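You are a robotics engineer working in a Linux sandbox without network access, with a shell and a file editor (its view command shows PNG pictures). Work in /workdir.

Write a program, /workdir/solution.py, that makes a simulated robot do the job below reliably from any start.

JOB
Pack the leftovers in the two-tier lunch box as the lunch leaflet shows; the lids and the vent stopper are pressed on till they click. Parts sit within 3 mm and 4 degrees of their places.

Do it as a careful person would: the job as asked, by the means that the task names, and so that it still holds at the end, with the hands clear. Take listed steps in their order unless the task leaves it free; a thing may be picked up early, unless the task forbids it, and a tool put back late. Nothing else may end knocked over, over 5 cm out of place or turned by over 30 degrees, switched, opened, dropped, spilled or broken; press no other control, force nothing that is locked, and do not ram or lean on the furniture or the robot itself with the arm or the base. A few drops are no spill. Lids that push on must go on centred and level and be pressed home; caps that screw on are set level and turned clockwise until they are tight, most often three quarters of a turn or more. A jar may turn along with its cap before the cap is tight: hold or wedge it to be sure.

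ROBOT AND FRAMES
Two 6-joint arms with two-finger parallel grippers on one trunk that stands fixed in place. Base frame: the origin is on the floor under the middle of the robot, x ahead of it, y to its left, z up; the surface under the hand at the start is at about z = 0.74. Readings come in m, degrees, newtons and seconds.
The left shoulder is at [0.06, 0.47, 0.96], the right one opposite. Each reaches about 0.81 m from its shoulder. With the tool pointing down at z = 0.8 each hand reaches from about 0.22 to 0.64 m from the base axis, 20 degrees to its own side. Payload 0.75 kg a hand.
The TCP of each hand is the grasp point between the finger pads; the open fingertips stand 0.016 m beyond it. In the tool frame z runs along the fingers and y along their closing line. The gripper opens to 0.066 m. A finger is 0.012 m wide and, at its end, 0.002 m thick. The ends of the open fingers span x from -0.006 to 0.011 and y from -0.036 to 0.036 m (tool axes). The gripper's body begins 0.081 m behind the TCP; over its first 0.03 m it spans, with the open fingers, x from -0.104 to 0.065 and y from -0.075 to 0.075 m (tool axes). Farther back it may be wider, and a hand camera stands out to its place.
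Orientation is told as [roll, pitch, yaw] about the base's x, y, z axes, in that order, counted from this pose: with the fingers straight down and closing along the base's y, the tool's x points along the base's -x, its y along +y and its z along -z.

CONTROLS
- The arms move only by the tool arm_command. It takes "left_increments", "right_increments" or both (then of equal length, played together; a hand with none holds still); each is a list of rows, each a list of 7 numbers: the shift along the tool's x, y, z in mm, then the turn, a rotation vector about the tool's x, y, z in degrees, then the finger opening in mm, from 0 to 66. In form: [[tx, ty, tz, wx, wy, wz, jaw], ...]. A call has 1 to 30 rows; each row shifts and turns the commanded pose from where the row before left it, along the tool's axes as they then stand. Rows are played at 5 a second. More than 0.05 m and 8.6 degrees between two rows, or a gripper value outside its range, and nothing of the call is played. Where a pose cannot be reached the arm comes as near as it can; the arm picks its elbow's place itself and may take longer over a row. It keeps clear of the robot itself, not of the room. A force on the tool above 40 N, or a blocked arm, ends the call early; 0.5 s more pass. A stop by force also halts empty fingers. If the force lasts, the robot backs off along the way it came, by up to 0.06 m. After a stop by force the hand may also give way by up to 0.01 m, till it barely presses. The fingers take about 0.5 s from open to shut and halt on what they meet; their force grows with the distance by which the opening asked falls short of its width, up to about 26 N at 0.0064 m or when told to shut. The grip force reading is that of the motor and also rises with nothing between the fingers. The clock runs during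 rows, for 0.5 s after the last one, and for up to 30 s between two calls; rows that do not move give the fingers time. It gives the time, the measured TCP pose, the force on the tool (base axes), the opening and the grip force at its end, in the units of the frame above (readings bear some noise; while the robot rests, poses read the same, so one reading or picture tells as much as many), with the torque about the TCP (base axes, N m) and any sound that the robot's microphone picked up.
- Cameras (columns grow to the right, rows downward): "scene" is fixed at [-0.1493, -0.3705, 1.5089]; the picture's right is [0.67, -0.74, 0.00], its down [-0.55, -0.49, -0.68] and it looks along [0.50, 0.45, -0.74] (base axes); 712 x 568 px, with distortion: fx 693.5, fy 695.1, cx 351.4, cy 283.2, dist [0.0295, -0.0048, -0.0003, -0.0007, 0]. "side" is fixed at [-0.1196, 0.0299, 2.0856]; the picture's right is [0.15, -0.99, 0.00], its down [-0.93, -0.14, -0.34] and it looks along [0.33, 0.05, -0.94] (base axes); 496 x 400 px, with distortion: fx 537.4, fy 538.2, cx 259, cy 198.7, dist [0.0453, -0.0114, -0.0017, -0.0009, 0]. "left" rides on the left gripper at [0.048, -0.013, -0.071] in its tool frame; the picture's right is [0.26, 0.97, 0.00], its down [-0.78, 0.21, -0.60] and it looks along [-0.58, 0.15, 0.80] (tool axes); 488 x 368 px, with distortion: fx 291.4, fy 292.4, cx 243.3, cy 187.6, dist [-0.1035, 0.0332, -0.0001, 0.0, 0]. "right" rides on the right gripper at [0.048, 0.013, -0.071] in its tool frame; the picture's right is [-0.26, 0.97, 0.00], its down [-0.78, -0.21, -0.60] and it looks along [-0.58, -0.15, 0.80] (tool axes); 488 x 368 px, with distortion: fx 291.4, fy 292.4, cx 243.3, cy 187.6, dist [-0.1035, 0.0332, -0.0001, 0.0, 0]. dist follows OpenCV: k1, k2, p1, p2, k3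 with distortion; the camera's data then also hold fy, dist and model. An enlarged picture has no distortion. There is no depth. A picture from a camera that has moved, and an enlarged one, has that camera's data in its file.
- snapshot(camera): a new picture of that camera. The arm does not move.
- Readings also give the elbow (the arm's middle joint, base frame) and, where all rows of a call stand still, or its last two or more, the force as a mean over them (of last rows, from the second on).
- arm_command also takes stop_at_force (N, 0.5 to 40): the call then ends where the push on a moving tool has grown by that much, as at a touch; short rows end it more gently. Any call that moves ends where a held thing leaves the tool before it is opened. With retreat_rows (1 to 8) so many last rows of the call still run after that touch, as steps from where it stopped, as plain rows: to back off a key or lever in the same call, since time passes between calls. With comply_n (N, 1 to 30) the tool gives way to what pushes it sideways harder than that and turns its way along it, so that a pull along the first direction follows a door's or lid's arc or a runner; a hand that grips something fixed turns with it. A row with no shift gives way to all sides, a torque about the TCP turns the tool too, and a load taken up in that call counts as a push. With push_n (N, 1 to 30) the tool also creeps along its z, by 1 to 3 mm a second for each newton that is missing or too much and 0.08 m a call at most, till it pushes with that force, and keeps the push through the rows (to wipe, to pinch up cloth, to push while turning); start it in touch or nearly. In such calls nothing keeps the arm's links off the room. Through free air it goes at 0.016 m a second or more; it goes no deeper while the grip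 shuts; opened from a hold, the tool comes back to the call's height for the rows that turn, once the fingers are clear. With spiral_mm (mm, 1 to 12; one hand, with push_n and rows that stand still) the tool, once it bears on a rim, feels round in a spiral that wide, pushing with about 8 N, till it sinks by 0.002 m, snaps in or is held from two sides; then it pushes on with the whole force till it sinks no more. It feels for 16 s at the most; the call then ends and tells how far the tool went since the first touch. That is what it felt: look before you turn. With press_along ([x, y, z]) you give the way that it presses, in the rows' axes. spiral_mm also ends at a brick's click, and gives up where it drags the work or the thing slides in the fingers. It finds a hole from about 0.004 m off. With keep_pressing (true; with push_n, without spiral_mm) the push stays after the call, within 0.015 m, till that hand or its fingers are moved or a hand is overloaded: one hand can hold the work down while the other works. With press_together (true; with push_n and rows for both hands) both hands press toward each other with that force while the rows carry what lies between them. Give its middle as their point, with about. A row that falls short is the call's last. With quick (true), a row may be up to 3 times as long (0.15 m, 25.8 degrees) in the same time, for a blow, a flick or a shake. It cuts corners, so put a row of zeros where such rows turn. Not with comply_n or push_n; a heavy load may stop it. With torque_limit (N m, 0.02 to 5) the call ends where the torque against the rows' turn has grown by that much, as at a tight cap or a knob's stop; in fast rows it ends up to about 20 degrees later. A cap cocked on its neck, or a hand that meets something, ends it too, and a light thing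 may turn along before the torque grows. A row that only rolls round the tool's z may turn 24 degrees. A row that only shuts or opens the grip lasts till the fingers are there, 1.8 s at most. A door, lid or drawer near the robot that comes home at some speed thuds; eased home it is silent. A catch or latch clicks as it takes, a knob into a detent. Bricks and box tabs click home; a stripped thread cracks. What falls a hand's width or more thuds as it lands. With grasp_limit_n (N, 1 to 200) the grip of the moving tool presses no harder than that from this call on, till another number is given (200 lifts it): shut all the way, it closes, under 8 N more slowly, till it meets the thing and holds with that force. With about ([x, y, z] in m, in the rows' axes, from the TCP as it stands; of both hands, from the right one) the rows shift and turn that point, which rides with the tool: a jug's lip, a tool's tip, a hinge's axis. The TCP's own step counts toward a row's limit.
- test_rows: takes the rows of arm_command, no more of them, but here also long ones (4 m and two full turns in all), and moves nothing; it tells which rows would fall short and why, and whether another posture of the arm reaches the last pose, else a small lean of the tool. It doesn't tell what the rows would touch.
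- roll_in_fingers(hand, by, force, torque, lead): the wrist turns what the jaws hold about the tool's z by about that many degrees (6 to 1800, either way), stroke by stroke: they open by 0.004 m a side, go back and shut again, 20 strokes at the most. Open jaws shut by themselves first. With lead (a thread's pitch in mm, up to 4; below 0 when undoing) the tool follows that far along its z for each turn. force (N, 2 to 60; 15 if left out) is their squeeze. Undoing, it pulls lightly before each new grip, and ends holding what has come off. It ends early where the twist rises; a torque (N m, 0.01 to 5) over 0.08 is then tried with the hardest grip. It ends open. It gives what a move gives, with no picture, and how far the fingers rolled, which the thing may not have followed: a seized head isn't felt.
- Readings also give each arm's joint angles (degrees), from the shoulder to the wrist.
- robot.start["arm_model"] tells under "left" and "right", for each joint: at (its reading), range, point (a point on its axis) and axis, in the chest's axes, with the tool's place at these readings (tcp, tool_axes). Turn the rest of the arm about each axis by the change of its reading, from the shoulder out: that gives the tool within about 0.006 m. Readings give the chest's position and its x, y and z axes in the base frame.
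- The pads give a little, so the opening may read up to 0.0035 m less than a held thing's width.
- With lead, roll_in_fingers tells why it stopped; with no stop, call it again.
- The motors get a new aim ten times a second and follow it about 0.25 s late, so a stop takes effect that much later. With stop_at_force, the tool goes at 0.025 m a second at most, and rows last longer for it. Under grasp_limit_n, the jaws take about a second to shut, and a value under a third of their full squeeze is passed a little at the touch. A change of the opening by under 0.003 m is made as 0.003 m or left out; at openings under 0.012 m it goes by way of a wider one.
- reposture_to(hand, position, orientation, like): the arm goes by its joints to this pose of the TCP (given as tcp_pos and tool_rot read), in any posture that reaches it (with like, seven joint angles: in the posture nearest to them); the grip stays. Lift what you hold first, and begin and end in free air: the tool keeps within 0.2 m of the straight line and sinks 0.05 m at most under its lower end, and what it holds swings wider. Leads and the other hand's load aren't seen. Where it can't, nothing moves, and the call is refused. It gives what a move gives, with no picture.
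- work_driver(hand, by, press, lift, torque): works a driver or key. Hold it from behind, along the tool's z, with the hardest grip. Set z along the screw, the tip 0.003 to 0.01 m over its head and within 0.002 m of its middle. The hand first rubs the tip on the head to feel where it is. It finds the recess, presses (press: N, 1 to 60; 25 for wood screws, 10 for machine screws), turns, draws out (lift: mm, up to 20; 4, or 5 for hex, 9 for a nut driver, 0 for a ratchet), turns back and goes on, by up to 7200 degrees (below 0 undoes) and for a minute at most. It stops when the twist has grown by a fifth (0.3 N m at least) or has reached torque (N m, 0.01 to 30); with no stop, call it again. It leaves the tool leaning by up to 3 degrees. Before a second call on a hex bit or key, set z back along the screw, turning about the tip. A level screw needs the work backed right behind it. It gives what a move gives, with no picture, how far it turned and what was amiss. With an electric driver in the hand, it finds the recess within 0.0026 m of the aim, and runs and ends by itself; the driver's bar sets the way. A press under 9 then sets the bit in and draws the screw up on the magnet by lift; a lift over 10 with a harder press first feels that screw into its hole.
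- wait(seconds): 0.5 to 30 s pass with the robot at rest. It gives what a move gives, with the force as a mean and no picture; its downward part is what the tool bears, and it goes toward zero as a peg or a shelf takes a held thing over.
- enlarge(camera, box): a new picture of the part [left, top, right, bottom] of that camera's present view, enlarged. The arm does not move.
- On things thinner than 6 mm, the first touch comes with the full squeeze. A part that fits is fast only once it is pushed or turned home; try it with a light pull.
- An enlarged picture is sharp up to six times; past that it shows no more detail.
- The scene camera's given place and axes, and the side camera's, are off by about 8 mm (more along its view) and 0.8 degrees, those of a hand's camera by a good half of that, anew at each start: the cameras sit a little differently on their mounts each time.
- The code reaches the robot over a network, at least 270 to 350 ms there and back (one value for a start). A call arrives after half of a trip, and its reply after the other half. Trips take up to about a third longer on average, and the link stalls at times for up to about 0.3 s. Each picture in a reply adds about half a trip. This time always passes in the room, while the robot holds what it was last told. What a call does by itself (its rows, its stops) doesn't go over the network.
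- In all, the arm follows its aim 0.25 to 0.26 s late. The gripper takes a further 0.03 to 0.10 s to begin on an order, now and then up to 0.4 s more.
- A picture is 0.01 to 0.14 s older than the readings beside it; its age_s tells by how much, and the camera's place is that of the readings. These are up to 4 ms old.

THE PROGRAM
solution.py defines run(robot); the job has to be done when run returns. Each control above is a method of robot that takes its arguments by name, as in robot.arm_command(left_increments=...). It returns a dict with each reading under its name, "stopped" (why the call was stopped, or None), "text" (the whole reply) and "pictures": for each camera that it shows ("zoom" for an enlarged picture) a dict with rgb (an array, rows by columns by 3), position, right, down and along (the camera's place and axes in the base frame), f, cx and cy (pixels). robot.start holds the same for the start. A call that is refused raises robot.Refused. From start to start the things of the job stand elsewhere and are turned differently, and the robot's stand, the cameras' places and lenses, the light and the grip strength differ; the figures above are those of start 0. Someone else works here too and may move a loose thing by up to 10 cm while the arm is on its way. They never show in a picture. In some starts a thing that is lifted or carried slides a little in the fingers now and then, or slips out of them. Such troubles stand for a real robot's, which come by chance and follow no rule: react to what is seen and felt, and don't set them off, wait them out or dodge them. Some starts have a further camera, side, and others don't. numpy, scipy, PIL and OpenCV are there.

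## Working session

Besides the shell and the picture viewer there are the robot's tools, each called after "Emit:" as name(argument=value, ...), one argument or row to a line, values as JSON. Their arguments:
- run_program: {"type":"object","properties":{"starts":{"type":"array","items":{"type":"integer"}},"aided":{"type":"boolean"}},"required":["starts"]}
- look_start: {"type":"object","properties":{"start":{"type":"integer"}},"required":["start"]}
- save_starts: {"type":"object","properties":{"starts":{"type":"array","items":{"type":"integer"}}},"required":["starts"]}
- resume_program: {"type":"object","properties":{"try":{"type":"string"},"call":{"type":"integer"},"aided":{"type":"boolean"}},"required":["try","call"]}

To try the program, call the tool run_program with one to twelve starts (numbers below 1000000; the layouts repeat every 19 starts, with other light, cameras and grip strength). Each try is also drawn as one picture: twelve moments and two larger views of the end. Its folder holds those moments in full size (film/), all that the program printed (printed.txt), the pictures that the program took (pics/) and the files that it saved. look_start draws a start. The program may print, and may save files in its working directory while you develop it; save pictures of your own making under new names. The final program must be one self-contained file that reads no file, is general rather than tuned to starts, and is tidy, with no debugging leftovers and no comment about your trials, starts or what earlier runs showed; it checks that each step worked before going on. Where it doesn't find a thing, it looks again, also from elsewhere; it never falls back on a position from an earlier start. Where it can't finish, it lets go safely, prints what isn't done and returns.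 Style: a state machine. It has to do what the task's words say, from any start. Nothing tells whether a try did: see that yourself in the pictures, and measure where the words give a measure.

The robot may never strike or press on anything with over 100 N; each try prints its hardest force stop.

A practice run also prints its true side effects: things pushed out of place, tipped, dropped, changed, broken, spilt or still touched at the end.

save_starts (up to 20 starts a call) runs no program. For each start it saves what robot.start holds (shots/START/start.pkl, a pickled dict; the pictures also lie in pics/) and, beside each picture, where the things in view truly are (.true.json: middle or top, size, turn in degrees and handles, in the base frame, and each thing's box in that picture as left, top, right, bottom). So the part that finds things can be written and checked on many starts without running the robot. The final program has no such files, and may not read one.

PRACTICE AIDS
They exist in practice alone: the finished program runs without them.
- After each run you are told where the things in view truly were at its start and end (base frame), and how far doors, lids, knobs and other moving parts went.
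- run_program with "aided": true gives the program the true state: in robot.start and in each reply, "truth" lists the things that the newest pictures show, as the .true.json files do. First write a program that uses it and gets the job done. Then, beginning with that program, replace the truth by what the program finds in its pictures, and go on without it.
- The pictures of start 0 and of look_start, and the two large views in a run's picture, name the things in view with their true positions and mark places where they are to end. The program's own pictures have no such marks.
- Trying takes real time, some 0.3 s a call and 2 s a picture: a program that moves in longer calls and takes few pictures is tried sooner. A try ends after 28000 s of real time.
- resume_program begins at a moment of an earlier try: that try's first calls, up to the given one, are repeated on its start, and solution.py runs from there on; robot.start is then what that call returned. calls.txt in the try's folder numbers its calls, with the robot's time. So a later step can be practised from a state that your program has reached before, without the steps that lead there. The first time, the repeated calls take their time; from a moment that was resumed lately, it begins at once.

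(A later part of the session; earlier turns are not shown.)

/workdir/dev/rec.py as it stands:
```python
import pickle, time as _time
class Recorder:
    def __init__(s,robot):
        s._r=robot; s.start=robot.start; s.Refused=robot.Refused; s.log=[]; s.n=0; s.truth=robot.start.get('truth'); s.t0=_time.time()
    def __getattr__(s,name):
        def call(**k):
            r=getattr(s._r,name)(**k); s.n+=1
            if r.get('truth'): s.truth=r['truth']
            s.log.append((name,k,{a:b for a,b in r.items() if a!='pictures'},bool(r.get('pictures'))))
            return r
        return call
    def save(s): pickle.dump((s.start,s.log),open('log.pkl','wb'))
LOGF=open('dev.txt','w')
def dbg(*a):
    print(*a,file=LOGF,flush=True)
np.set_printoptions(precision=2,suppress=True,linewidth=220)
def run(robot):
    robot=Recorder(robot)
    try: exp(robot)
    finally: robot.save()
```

```bash
cd /workdir && cat build.sh && ls -la src dev w | head -120 && wc -l src/*.py
```

```text
#!/bin/bash
cd /workdir; cat src/*.py > w/lib.py
if [ -n "$1" ]; then cat w/lib.py dev/rec.py "$@" > solution.py; else cp w/lib.py solution.py; fi
python3 -m py_compile solution.py
dev:
total 36
drwxr-xr-x  2 agent agent 4096 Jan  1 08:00 .
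drwxr-xr-x 10 agent agent 4096 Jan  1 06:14 ..
-rw-r--r--  1 agent agent 2158 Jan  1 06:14 e1.py
-rw-r--r--  1 agent agent 1714 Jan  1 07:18 e2.py
-rw-r--r--  1 agent agent 1927 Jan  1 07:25 e3.py
-rw-r--r--  1 agent agent 1093 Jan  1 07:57 e4.py
-rw-r--r--  1 agent agent 4743 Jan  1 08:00 e5.py
-rw-r--r--  1 agent agent  788 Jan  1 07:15 rec.py

src:
total 64
drwxr-xr-x  2 agent agent  4096 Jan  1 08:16 .
drwxr-xr-x 10 agent agent  4096 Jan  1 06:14 ..
-rw-r--r--  1 agent agent  2205 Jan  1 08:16 10_geometry.py
-rw-r--r--  1 agent agent 10865 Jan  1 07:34 20_arm.py
-rw-r--r--  1 agent agent  9056 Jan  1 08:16 30_shapes.py
-rw-r--r--  1 agent agent 16503 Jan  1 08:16 40_vision.py
-rw-r--r--  1 agent agent  3313 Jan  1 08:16 50_survey.py
-rw-r--r--  1 agent agent  4038 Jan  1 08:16 55_scene.py

w:
total 38840
drwxr-xr-x  2 agent agent    4096 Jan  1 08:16 .
drwxr-xr-x 10 agent agent    4096 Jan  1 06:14 ..
-rw-r--r--  1 agent agent 1171134 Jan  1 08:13 a.png
-rw-r--r--  1 agent agent 3831776 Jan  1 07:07 b.png
-rw-r--r--  1 agent agent    1476 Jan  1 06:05 base.py
-rw-r--r--  1 agent agent    1125 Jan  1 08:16 boot.py
-rw-r--r--  1 agent agent 2223395 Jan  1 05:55 c.png
-rw-r--r--  1 agent agent    1996 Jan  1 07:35 col.py
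-rw-r--r--  1 agent agent     826 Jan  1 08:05 cu.py
-rw-r--r--  1 agent agent    2561 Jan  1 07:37 data.py
-rw-r--r--  1 agent agent     728 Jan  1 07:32 fing.py
-rw-r--r--  1 agent agent    3482 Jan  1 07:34 fing2.py
-rw-r--r--  1 agent agent    1118 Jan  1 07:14 fr.py
-rw-r--r--  1 agent agent     446 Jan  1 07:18 fr2.py
-rw-r--r--  1 agent agent     780 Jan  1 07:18 fr3.py
-rw-r--r--  1 agent agent     886 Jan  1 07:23 fr4.py
-rw-r--r--  1 agent agent    1074 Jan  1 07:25 fr5.py
-rw-r--r--  1 agent agent    1234 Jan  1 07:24 fr6.py
-rw-r--r--  1 agent agent    1567 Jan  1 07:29 fr7.py
-rw-r--r--  1 agent agent 5782654 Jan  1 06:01 leaf0.png
-rw-r--r--  1 agent agent 5483862 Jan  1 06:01 leaf1.png
-rw-r--r--  1 agent agent 5361811 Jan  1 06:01 leaf2.png
-rw-r--r--  1 agent agent   45980 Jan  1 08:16 lib.py
-rw-r--r--  1 agent agent     806 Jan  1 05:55 mont.py
-rw-r--r--  1 agent agent    1266 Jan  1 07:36 mos.py
-rw-r--r--  1 agent agent    1872 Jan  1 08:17 o1
-rw-r--r--  1 agent agent    1874 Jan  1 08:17 o2
-rw-r--r--  1 agent agent     871 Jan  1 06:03 ov.py
-rw-r--r--  1 agent agent  440281 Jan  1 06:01 p10.png
-rw-r--r--  1 agent agent  369641 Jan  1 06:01 p11.png
-rw-r--r--  1 agent agent  372452 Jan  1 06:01 p12.png
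-rw-r--r--  1 agent agent  341066 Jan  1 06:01 p13.png
-rw-r--r--  1 agent agent  380333 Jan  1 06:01 p2.png
-rw-r--r--  1 agent agent  412677 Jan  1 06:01 p3.png
-rw-r--r--  1 agent agent  413495 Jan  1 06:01 p4.png
-rw-r--r--  1 agent agent  433789 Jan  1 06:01 p5.png
-rw-r--r--  1 agent agent  397144 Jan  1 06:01 p6.png
-rw-r--r--  1 agent agent  397152 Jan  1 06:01 p7.png
-rw-r--r--  1 agent agent  420680 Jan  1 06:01 p8.png
-rw-r--r--  1 agent agent  401659 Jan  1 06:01 p9.png
-rw-r--r--  1 agent agent    3743 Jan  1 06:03 panel.py
-rw-r--r--  1 agent agent     750 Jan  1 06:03 panels.json
-rw-r--r--  1 agent agent    1703 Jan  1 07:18 plot.py
-rw-r--r--  1 agent agent  904459 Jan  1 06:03 q10.png
-rw-r--r--  1 agent agent  785259 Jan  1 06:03 q11.png
-rw-r--r--  1 agent agent  790481 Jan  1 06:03 q12.png
-rw-r--r--  1 agent agent  710182 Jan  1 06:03 q13.png
-rw-r--r--  1 agent agent  782394 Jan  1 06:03 q14.png
-rw-r--r--  1 agent agent  824999 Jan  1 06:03 q2.png
-rw-r--r--  1 agent agent  896634 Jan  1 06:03 q3.png
-rw-r--r--  1 agent agent  853537 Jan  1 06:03 q4.png
-rw-r--r--  1 agent agent  885762 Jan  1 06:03 q5.png
-rw-r--r--  1 agent agent  825231 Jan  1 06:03 q6.png
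-rw-r--r--  1 agent agent  857970 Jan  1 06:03 q7.png
-rw-r--r--  1 agent agent  912722 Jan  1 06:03 q8.png
-rw-r--r--  1 agent agent  833589 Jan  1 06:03 q9.png
-rw-r--r--  1 agent agent    1603 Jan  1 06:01 rect.py
-rw-r--r--  1 agent agent    3742 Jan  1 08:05 shp.py
-rw-r--r--  1 agent agent    5508 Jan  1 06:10 study.py
-rw-r--r--  1 agent agent    3235 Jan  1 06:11 study2.py
-rw-r--r--  1 agent agent     617 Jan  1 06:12 study3.py
-rw-r--r--  1 agent agent     754 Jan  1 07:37 t1.py
-rw-r--r--  1 agent agent    2104 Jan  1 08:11 t10.py
-rw-r--r--  1 agent agent     801 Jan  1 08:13 t11.py
-rw-r--r--  1 agent agent     991 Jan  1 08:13 t12.py
-rw-r--r--  1 agent agent     790 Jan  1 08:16 t13.py
-rw-r--r--  1 agent agent     323 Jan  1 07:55 t2.py
-rw-r--r--  1 agent agent     788 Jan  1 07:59 t3.py
-rw-r--r--  1 agent agent    1625 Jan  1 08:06 t4.py
-rw-r--r--  1 agent agent    2335 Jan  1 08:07 t5.py
-rw-r--r--  1 agent agent    1447 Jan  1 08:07 t6.py
-rw-r--r--  1 agent agent     206 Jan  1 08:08 t7.py
-rw-r--r--  1 agent agent    1177 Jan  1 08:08 t8.py
-rw-r--r--  1 agent agent     725 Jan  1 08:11 t9.py
   96 src/10_geometry.py
  230 src/20_arm.py
  158 src/30_shapes.py
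  317 src/40_vision.py
   65 src/50_survey.py
   79 src/55_scene.py
  945 total
```

```bash
cd /workdir && cat src/00*.py src/10_geometry.py src/20_arm.py
```

```text
"""Packs the two-tier lunch box in the order of the lunch leaflet."""
from functools import cached_property
from itertools import product

import cv2
import numpy as np
from scipy import ndimage
from scipy.spatial.transform import Rotation

MM = 0.001
DEG = np.pi / 180
TABLE_Z = 0.74
UP = np.array([0.0, 0.0, 1.0])
TOOL_DOWN = np.diag([-1.0, 1.0, -1.0])


# ---------------------------------------------------------------- geometry

def turn(rotvec):
    return cv2.Rodrigues(np.asarray(rotvec, float))[0]


def rotvec_of(rotation):
    return Rotation.from_matrix(rotation).as_rotvec()


def pose(position=(0, 0, 0), rotation=None):
    out = np.eye(4)
    out[:3, 3] = position
    if rotation is not None:
        out[:3, :3] = rotation
    return out


def flat_pose(x, y, z, yaw=0.0):
    return pose((x, y, z), turn(UP * yaw))


def small_pose(twist):
    return pose(twist[:3], turn(twist[3:6]))


def inverse(a):
    return pose(-a[:3, :3].T @ a[:3, 3], a[:3, :3].T)


def apply(a, points):
    return np.asarray(points) @ a[:3, :3].T + a[:3, 3]


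def shifted(a, offset):
    return pose(a[:3, 3] + offset, a[:3, :3])


def raised(a, height):
    return shifted(a, UP * height)


def blend(a, b, share):
    spin = rotvec_of(b[:3, :3] @ a[:3, :3].T)
    return pose(a[:3, 3] + share * (b[:3, 3] - a[:3, 3]), turn(spin * share) @ a[:3, :3])


def difference(a, b):
    """Shift and turn, in base axes, that lead from pose a to pose b."""
    return np.r_[b[:3, 3] - a[:3, 3], rotvec_of(b[:3, :3] @ a[:3, :3].T)]


def yaw_of(a):
    return np.arctan2(a[1, 0], a[0, 0])


def tilt_of(a):
    return np.arccos(min(1.0, abs(a[2, 2])))


def wrap(angle, period=2 * np.pi):
    return (angle + period / 2) % period - period / 2


def nearest_rotation(matrix):
    u, _, vt = np.linalg.svd(matrix)
    return u @ vt


def norm(vector):
    return float(np.linalg.norm(vector))


def tool_rotation(yaw=0.0, pitch=0.0, roll=0.0):
    """Fingers down, leaned by roll and pitch, then turned about the vertical."""
    return Rotation.from_euler("xyz", [roll, pitch, yaw]).as_matrix() @ TOOL_DOWN


def angles_of(rotation):
    return Rotation.from_matrix(rotation @ TOOL_DOWN).as_euler("xyz", degrees=True)


# ---------------------------------------------------------------- arms

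class Interrupted(Exception):
    """A move ended before its last row."""


class OutOfReach(Exception):
    """The arm cannot follow a line."""


class Arm:
    """One arm: its kinematics, the errors of its readings and the play of its joints.

    Poses are true poses in the base frame, that is, corrected by the calibration.
    """

    JOINTS = [0, 1, 3, 4, 5, 6]
    LINK_MASSES = (0.8, 0.3, 0.4, 0.15, 0.6)
    LEVERS = np.array([0.5, 0.5, 0.35, 0.2, 0.2, 0.06])
    # A joint rests at its command less the sag, give or take the play. Both grow with its load (per N m).
    SAG = np.radians([[0.0, -1.39, -0.34, 0.0, 0.0, 0.0], [0.0, -0.175, -0.11, -0.5, -0.5, 0.0]])
    PLAY = np.radians([[0.12, 1.12, 0.46, 0.16, 0.27, 0.16], [0.0, 0.095, 0.06, 0.0, 0.0, 0.0]])
    # Spread of the calibration: joint zeros, sag per N m, camera shift, camera turn.
    ERROR_SPREAD = np.r_[[2.5 * DEG] * 6, 0.15 * DEG, 0.2 * DEG, 1.0 * DEG, 1.0 * DEG,
                         3 * MM, 3 * MM, 8 * MM, [0.5 * DEG] * 3]

    def __init__(self, robot, side):
        self.robot, self.side = robot, side
        start = robot.start
        model = start["arm_model"][side]
        chest = np.array(start["chest position"])
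        self.zero = np.radians(model["at"])[self.JOINTS]
        self.limits = np.radians(model["range"])[self.JOINTS]
        self.points = np.array(model["point"])[self.JOINTS] + chest
        axes = np.array(model["axis"])[self.JOINTS]
        self.axes = axes / np.linalg.norm(axes, axis=1)[:, None]
        self.home = pose(np.array(model["tcp"]) + chest, nearest_rotation(np.array(model["tool_axes"]).T))
        self.shoulder = self.points[1]
        self.error, self.expected, self.spread = np.zeros(16), np.zeros(16), self.ERROR_SPREAD.copy()
        # What each joint has lately needed beyond its usual lead, moving down (row 0) and up (row 1).
        self.trim = np.zeros((2, 6))
        self.jaw = 66.0
        self.balance = np.ones(3, np.float32)
        self.take(start)
        self.mount = inverse(self.read) @ camera_pose(start["pictures"][side])
        self.command = self.read

    # -- kinematics

    def chain(self, q):
        """Tool pose, and a point and the direction of each joint's axis."""
        frame = np.eye(4)
        points, axes = np.empty((6, 3)), np.empty((6, 3))
        for i in range(6):
            points[i] = apply(frame, self.points[i])
            axes[i] = frame[:3, :3] @ self.axes[i]
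            spin = turn(self.axes[i] * (q[i] - self.zero[i]))
            frame = frame @ pose(self.points[i] - spin @ self.points[i], spin)
        return frame @ self.home, points, axes

    def jacobian(self, q):
        tool, points, axes = self.chain(q)
        return tool, np.vstack([np.cross(axes, tool[:3, 3] - points).T, axes.T])

    def solve(self, target, seed):
        """Joint angles near seed for a tool pose, or None where there are none."""
        q = np.array(seed, float)
        for _ in range(40):
            tool, jacobian = self.jacobian(q)
            miss = difference(tool, target)
            if np.abs(miss).max() < 1e-6:
                return q
            step = np.linalg.solve(jacobian.T @ jacobian + 1e-7 * np.eye(6), jacobian.T @ miss)
            q += step * min(1.0, 0.4 / np.abs(step).max())
        return None

    def gravity(self, q):
        """Torque of the arm's weight on the shoulder, elbow, forearm and wrist."""
        tool, points, axes = self.chain(q)
        centres = np.vstack([(points[1:5] + points[2:6]) / 2, apply(tool, (-0.01, 0, -0.11))])
        weights = -9.81 * np.outer(self.LINK_MASSES, UP)
        torque = [np.cross(centres[j - 1:] - points[j], weights[j - 1:]).sum(0) @ axes[j] for j in range(1, 5)]
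        return np.array(torque) - (7.0, 3.3, 0.0, 0.0)

    @staticmethod
    def joint_error(error, gravity):
        return error[:6] + np.r_[0.0, error[6:10] * gravity, 0.0]

    def true_tool(self, q):
        return self.chain(q + self.joint_error(self.error, self.gravity(q)))[0]

    def true_camera(self, q, gravity, error):
        return self.chain(q + self.joint_error(error, gravity))[0] @ self.mount @ small_pose(error[10:])

    def camera_levers(self, q, gravity):
        """How the camera shifts and turns with each part of the calibration."""
        camera, points, axes = self.chain(q + self.joint_error(self.error, gravity))
        camera = camera @ self.mount @ small_pose(self.error[10:])
        joints = np.vstack([np.cross(axes, camera[:3, 3] - points).T, axes.T])
        return np.hstack([joints, joints[:, 1:5] * gravity, np.kron(np.eye(2), camera[:3, :3])])

    def joints_for(self, target, seed):
        """Readings at which the tool truly has the pose target, or None."""
        q = self.solve(target, seed)
        return None if q is None else q - self.joint_error(self.error, self.gravity(q))

    def take(self, reply):
        side = self.side
        self.read = pose(reply[side + "_tcp_pos"], tool_rotation(*np.radians(reply[side + "_tool_rot"])[::-1]))
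        angles = np.radians(reply[side + "_joint angles"])[self.JOINTS]
        solved = self.solve(self.read, angles)
        self.q = solved if solved is not None and np.abs(solved - angles).max() < 2 * DEG else angles
        self.gap = reply[side + "_finger_gap"]
        self.force = np.array(reply[side + "_ft_force"])
        self.text = reply["text"]

    @property
    def tool(self):
        return self.true_tool(self.q)

    # -- moving

    def play(self, commands, **options):
        """Plays a list of commanded poses, one row each."""
        for first in range(0, len(commands), 30):
            rows = []
            for command in commands[first:first + 30]:
                step = inverse(self.command) @ command
                shift, spin = np.round(step[:3, 3] / MM, 1), np.round(rotvec_of(step[:3, :3]) / DEG, 2)
                rows.append([*shift.tolist(), *spin.tolist(), self.jaw])
                self.command = self.command @ pose(shift * MM, turn(spin * DEG))
            reply = self.robot.arm_command(**{self.side + "_increments": rows}, **options)
            self.take(reply)
            if reply["stopped"]:
                raise Interrupted(reply["stopped"])

    def aim_for(self, q, sense=np.zeros(6)):
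        """Commanded joints that take the arm to q, each joint coming up (1), down (-1) or resting (0)."""
        load = np.r_[0.0, self.gravity(q), 0.0]
        sag, play = self.SAG[0] + self.SAG[1] * load, self.PLAY[0] + self.PLAY[1] * load
        return q + sag + sense * play + np.select([sense < 0, sense > 0], self.trim, self.trim.mean(0))

    def follow(self, path, still=0.15 * MM, **options):
        """Moves through joint readings, leading each joint across its play, and slackens at the end."""
        before, aims = self.q, []
        sense = np.zeros(6)
        for q in path:
            moving = np.abs(q - before) * self.LEVERS > still
            sense = np.where(moving, np.sign(q - before), sense)
            before = np.where(moving, q, before)
            aims.append(self.aim_for(q, sense))
        aims += [aims[-1], aims[-1], self.aim_for(path[-1])]
        commands, last = [], self.command
        for aim in aims:
            command = self.chain(aim)[0]
            gap = difference(last, command)
            parts = int(max(norm(gap[:3]) / 0.048, norm(gap[3:]) / (8.3 * DEG))) + 1
            commands += [blend(last, command, (i + 1) / parts) for i in range(parts)]
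            last = command
        self.play(commands, **options)
        led = np.array([sense < 0, sense > 0])
        self.trim = np.clip(self.trim + 0.4 * led * (path[-1] - self.q), -0.35 * DEG, 0.35 * DEG)

    def within_limits(self, q):
        return bool(np.all((q > self.limits[:, 0] + 3 * DEG) & (q < self.limits[:, 1] - 3 * DEG)))

    def stretch(self, start, target, q, step):
        """Joint readings along a straight line, or None where the arm cannot follow it."""
        gap = difference(start, target)
        count = int(max(norm(gap[:3]) / step, norm(gap[3:]) / (7.5 * DEG))) + 1
        path = []
        for share in np.arange(1, count + 1) / count:
            q = self.joints_for(blend(start, target, share), q)
            if q is None or not self.within_limits(q):
                return None
            path.append(q)
        return path

    def line(self, targets, step):
        """Joint readings through targets; turns the long way round where the wrist needs it."""
        path, here = [self.q], self.tool
        for target in targets:
            part = self.stretch(here, target, path[-1], step)
            if part is None:
                middle = blend(here, target, 0.5)
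                middle[:3, :3] = turn(UP * np.pi) @ middle[:3, :3]
                first = self.stretch(here, middle, path[-1], step)
                second = first and self.stretch(middle, target, first[-1], step)
                if not second:
                    raise OutOfReach()
                part = first + second
            path += part
            here = target
        if norm((path[-1] - path[-2]) * self.LEVERS) > 8 * MM:
            path.insert(-1, 0.25 * path[-2] + 0.75 * path[-1])
        return path[1:]

    def move(self, *targets, step=30 * MM, **options):
        self.trim *= 0.6
        self.follow(self.line(targets, step), **options)

    def settle(self, target, tolerance=0.6 * MM, tries=5):
        """Corrects what friction has left of the error; returns the rest of it."""
        goal = self.joints_for(target, self.q)
        for attempt in range(tries + 1):
            miss = difference(self.tool, target)
            size = max(norm(miss[:2]), 0.7 * abs(miss[2]), 0.06 * norm(miss[3:]))
            if size < tolerance * (1 + 0.15 * attempt) or attempt == tries:
                return size
            self.follow([goal], still=0.6 * tolerance)

    def reposture(self, target):
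        """Moves by the joints; this also makes the commanded pose known again."""
        q = self.joints_for(target, self.q)
        command = self.chain(self.aim_for(q))[0]
        position, angles = np.round(command[:3, 3], 4), np.round(angles_of(command[:3, :3]), 1)
        self.take(self.robot.reposture_to(hand=self.side, position=position.tolist(), orientation=angles.tolist(),
                                          like=np.insert(q / DEG, 2, 0.0).tolist()))
        self.command = pose(position, tool_rotation(*np.radians(angles)[::-1]))

    def fingers(self, opening, rows=2, **options):
        self.jaw = round(float(np.clip(opening / MM, 0, 66)), 1)
        self.play([self.command] * rows, **options)


def camera_pose(picture):
    axes = np.column_stack([picture["right"], picture["down"], picture["along"]])
    return pose(picture["position"], nearest_rotation(axes))cat: 'src/00*.py': No such file or directory
```

```bash
cd /workdir && cat src/30_shapes.py
```

```text
# ---------------------------------------------------------------- shapes (sizes are given in mm)

def rings(*profile, count=32):
    """Points of a round body from (radius, height) pairs."""
    angles = np.arange(count) * 2 * np.pi / count
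    return MM * np.vstack([np.c_[r * np.cos(angles), r * np.sin(angles), np.full(count, z)] for r, z in profile])


def block(length, width, bottom, top, corner=0.1):
    """Points of an upright block with rounded corners."""
    arcs = rings((1000, 0), (1000, 0), count=16) @ turn(UP * np.pi / 16).T
    points = arcs * corner + np.sign(arcs) * (length / 2 - corner, width / 2 - corner, 0)
    points[:, 2] = np.repeat((bottom, top), 16)
    return points * MM


def ball(radius, height):
    angles = np.linspace(-80, 80, 13) * DEG
    return rings(*zip(radius * np.cos(angles), height / 2 * (1 + np.sin(angles))))


def lump(contour, *profile):
    """Points of a body from its contour and (scale, height) pairs."""
    return MM * np.vstack([np.c_[np.multiply(contour, scale), np.full(len(contour), z)] for scale, z in profile])


def basin(length, width, floor, top, wall):
    """Walls and bottom of an open box. The bottom is set low, since fingers may come near it."""
    return [block(length, width, floor - 6, floor - FLOOR_SLACK / MM),
            *(block(wall, width, 0, top) + (side * (length - wall) / 2 * MM, 0, 0) for side in (1, -1)),
            *(block(length, wall, 0, top) + (0, side * (width - wall) / 2 * MM, 0) for side in (1, -1))]


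def finger(gap, side, lengths=(0, 38), play=0.0):
    """Corners of a finger in the tool frame, at some lengths behind its tip."""
    return MM * np.array([(x, side * (gap / 2 / MM + y), 16 - h) for h in lengths
                          for x in (-1.0 - 0.325 * h, 9.3 + 0.206 * h)
                          for y in (0.083 * h - 0.15, 0.1 + 0.424 * h + play)])


def carriage(gap, side):
    return MM * np.array([(x, side * (gap / 2 / MM + y), z) for x in (0, 26) for y in (6, 36) for z in (-34, -50)])


def hand_points(gap):
    """Points on the hand in the tool frame, and the room that each of them needs."""
    fingers = np.vstack([finger(gap, side, range(0, 52, 2), 1.2) for side in (1, -1)])
    body = [(x, y, -81) for x in np.linspace(-104, 65, 7) for y in np.linspace(-75, 75, 7)]
    body += [(x, y, -125) for x in (-104, -20, 65) for y in (-75, 0, 75)] + [(55, 20, -66), (55, -20, -66)]
    rest = np.vstack([carriage(gap, 1), carriage(gap, -1), np.multiply(body, MM), rings((60, -200), count=8)])
    return np.vstack([fingers, rest]), np.r_[np.zeros(len(fingers)), np.full(len(rest), 4 * MM)]


FLOOR_SLACK = 4 * MM
TIP = np.array([4.0, 0.0, 16.0]) * MM  # midway between the ends of the fingers, in the tool frame
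DIRECTIONS = np.vstack([UP, -UP, rings(*((1000 * np.cos(a), 1000 * np.sin(a)) for a in np.arange(-2, 3) * 30 * DEG),
                                       count=16)])
SLIGHT, STEEP = (0, 10, 20), (0, 10, 20, 28, 36, 44)


class Hold:
    """How a kind of thing is gripped: its width, the squeeze in N, and tool poses in the thing's frame."""

    def __init__(self, width, squeeze, centre, depth, pitches, rolls=(0,), lowest=2.0):
        self.width, self.squeeze, self.grips = width * MM, squeeze, []
        for pitch, roll in product(*({a * sign for a in angles for sign in (1, -1)} for angles in (pitches, rolls))):
            self.add(centre, depth, tool_rotation(0.0, pitch * DEG, roll * DEG), lowest)

    def add(self, centre, depth, rotation, lowest=2.0):
        """The fingers end depth beyond the centre, but stay lowest above the underside."""
        tips = np.vstack([finger(self.width + 6 * MM, side, (0,)) for side in (1, -1)]) - TIP
        spare = centre[2] - lowest + (tips @ rotation[2]).min() / MM
        reach = UP * min(depth, spare / -rotation[2, 2]) * MM
        self.grips.append(pose(np.multiply(centre, MM) + rotation @ (reach - TIP), rotation))


class Kind:
    """Look and size of one kind of thing. Its frame stands on the middle of its underside."""

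    def __init__(self, name, colour, parts, period=None, roughness=0.1, solids=None, floor=None, hold=None, lying=None):
        self.name, self.colour, self.hold = name, colour, hold
        self.parts = parts if isinstance(parts, list) else [parts]  # convex bodies that show in its colour
        self.points = np.vstack(self.parts)
        self.period = period  # turn after which it looks the same; None if it is round
        self.roughness = roughness * MM  # how far its outline strays from the model
        self.floor = floor and floor * MM  # height at which things stand in it
        self.solids = [(points.min(0), points.max(0), (points @ DIRECTIONS.T).max(0)) for points in solids or self.parts]
        self.bulk = np.vstack(solids or self.parts)
        self.size = np.r_[2 * np.abs(self.bulk[:, :2]).max(0), self.bulk[:, 2].max()]
        self.middle = UP * self.size[2] / 2
        self.rests = [np.eye(4)]
        if lying:
            self.rests.append(pose((0, self.size[2] / 2, self.size[1] / 2), turn((np.pi / 2, 0, 0))))
        # Moves that leave it looking the same.
        self.twins = [flat_pose(0, 0, 0, yaw) for yaw in np.arange(0, 2 * np.pi - DEG, period or 15 * DEG)]
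        if lying and period:
            self.twins += [twin @ pose(2 * self.middle, turn((np.pi, 0, 0))) for twin in self.twins]


class Thing:
    def __init__(self, kind, where):
        self.kind, self.pose = kind, where
        self.packed = False

    @property
    def middle(self):
        return apply(self.pose, self.kind.middle)

    @property
    def points(self):
        return apply(self.pose, self.kind.bulk)


# ---------------------------------------------------------------- the things of the job

FIRM, GENTLE = 200, 4
FLANGE = MM * np.array([(x, side * y, z) for x in (59, 61.5) for side in (1, -1)
                        for y, z in ((7.8, 0), (10, 4.5), (10, 31.5), (7.8, 36))])
CHICKEN_CONTOUR = [(34.9, 0), (33.5, 7), (26.7, 12.8), (18.5, 18.3), (5.9, 19.3), (-6, 19.4), (-18.5, 18.3),
                   (-28.1, 13.5), (-32.4, 6.7), (-34.4, 0), (-34.4, -7.2), (-30.2, -14.5), (-19.7, -19.5),
                   (-6.4, -20.8), (5.9, -19.2), (16.9, -16.7), (26.3, -12.6), (33.3, -6.9)]
SHEET = MM * np.array([(x, y, z) for x, z in ((0, 4), (148, 261)) for y in (-210, 210)])
SHEET_FOOT = block(195, 420, 0, 3) + (97.5 * MM, 0, 0)

LOWER_TIER = Kind("lower tier", "teal", block(196, 130, 0, 54, 7), np.pi, 0.3, basin(196, 130, 2.5, 54, 2.5), 2.5)
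UPPER_TIER = Kind("upper tier", "cream", block(196, 130, 6, 54, 7), np.pi, 0.3, basin(196, 130, 8.5, 54, 2.5), 8.5,
                  Hold(2.5, FIRM, (0, 63.75, 40), 3, SLIGHT))
BOX_LID = Kind("lid", "teal", block(196, 130, 9, 12, 2), np.pi, 0.2,
               [block(196, 130, 0, 12), block(70, 22, 12, 30), rings((8.5, 30), (8.5, 36.5))],
               hold=Hold(22, FIRM, (0, 0, 20), 5, SLIGHT, lowest=14.5))
DIVIDER = Kind("divider", "orange", [block(122, 3, 0, 36), FLANGE, FLANGE * (-1, 1, 1)], np.pi, 0.3,
               hold=Hold(3, FIRM, (0, 0, 25), 3, SLIGHT), lying=True)
CHICKEN = Kind("chicken piece", "roast", lump(CHICKEN_CONTOUR, (0.75, 0), (1, 7), (1, 14), (0.8, 19), (0.5, 22)),
               2 * np.pi, 0.45, hold=Hold(40, GENTLE, (-2, -0.6, 10.5), 6, SLIGHT, (0, 7, 14)))
SPINACH = Kind("spinach clump", "green", rings((11, 0), (15, 4), (16.5, 10), (14.5, 14), (8, 16)), roughness=0.8,
               hold=Hold(33, GENTLE, (0, 0, 8), 5, STEEP, (0, 7), lowest=3))
RICE = Kind("rice ball", "rice", rings((15, 0), (19, 6), (20.8, 14), (20.5, 22), (15, 29.5), (8, 32)), roughness=0.7,
            hold=Hold(42, GENTLE, (0, 0, 17), 4, STEEP, (0, 7)))
POT = Kind("sauce pot", "sauce", rings((17.8, 25.9), (17.8, 26)), solids=[rings((19, 0), (19, 26))],
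           hold=Hold(38, 7, (0, 0, 18), 2, STEEP))
POT_LID = Kind("pot lid", "pink", rings((22.5, 0), (22.5, 11)), hold=Hold(45, 7, (0, 0, 6), 3, STEEP))
CUP = Kind("fluted cup", "yellow", rings((17.5, 0), (24.5, 23)), roughness=0.3,
           hold=Hold(49, GENTLE, (0, 0, 21), 6, STEEP))
PLUM = Kind("plum", "purple", ball(15.3, 30), hold=Hold(31, GENTLE, (0, 0, 15), 3, STEEP))
STOPPER = Kind("vent stopper", "orange", [rings((10.5, 7.5), (10.5, 18), (9.5, 19)), rings((3.6, 0), (5, 2), (5, 8))],
               hold=Hold(21, 7, (0, 0, 13), 3, STEEP, lowest=8.5), lying=True)
TRAY = Kind("tray", "plain", block(319, 289, 6, 10, 17), np.pi, 1.0, basin(319, 289, 4, 10, 9), 4)
MAT = Kind("mat", "plain", block(322, 300, 6, 10, 17), np.pi, 1.0, basin(322, 300, 4, 10, 9), 4)
LEAFLET = Kind("leaflet", "plain", [SHEET, SHEET_FOOT], 2 * np.pi, 1.0, [np.vstack([SHEET, SHEET_FOOT])])
DECK = Kind("deck", "black", block(360, 1200, 0, 833))

# What lies on its side is stood up with the tool leaning one way before and the other way after.
for lean in (38 * DEG, 52 * DEG):
    for side in (1, -1):
        STOPPER.hold.add((0, 0, 13), 3, tool_rotation(0.0, side * lean), 8.5)
        DIVIDER.hold.add((60.25, side * (2.9 + 5.2 * np.cos(lean)), 22), 0, tool_rotation(np.pi / 2, side * lean))
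```

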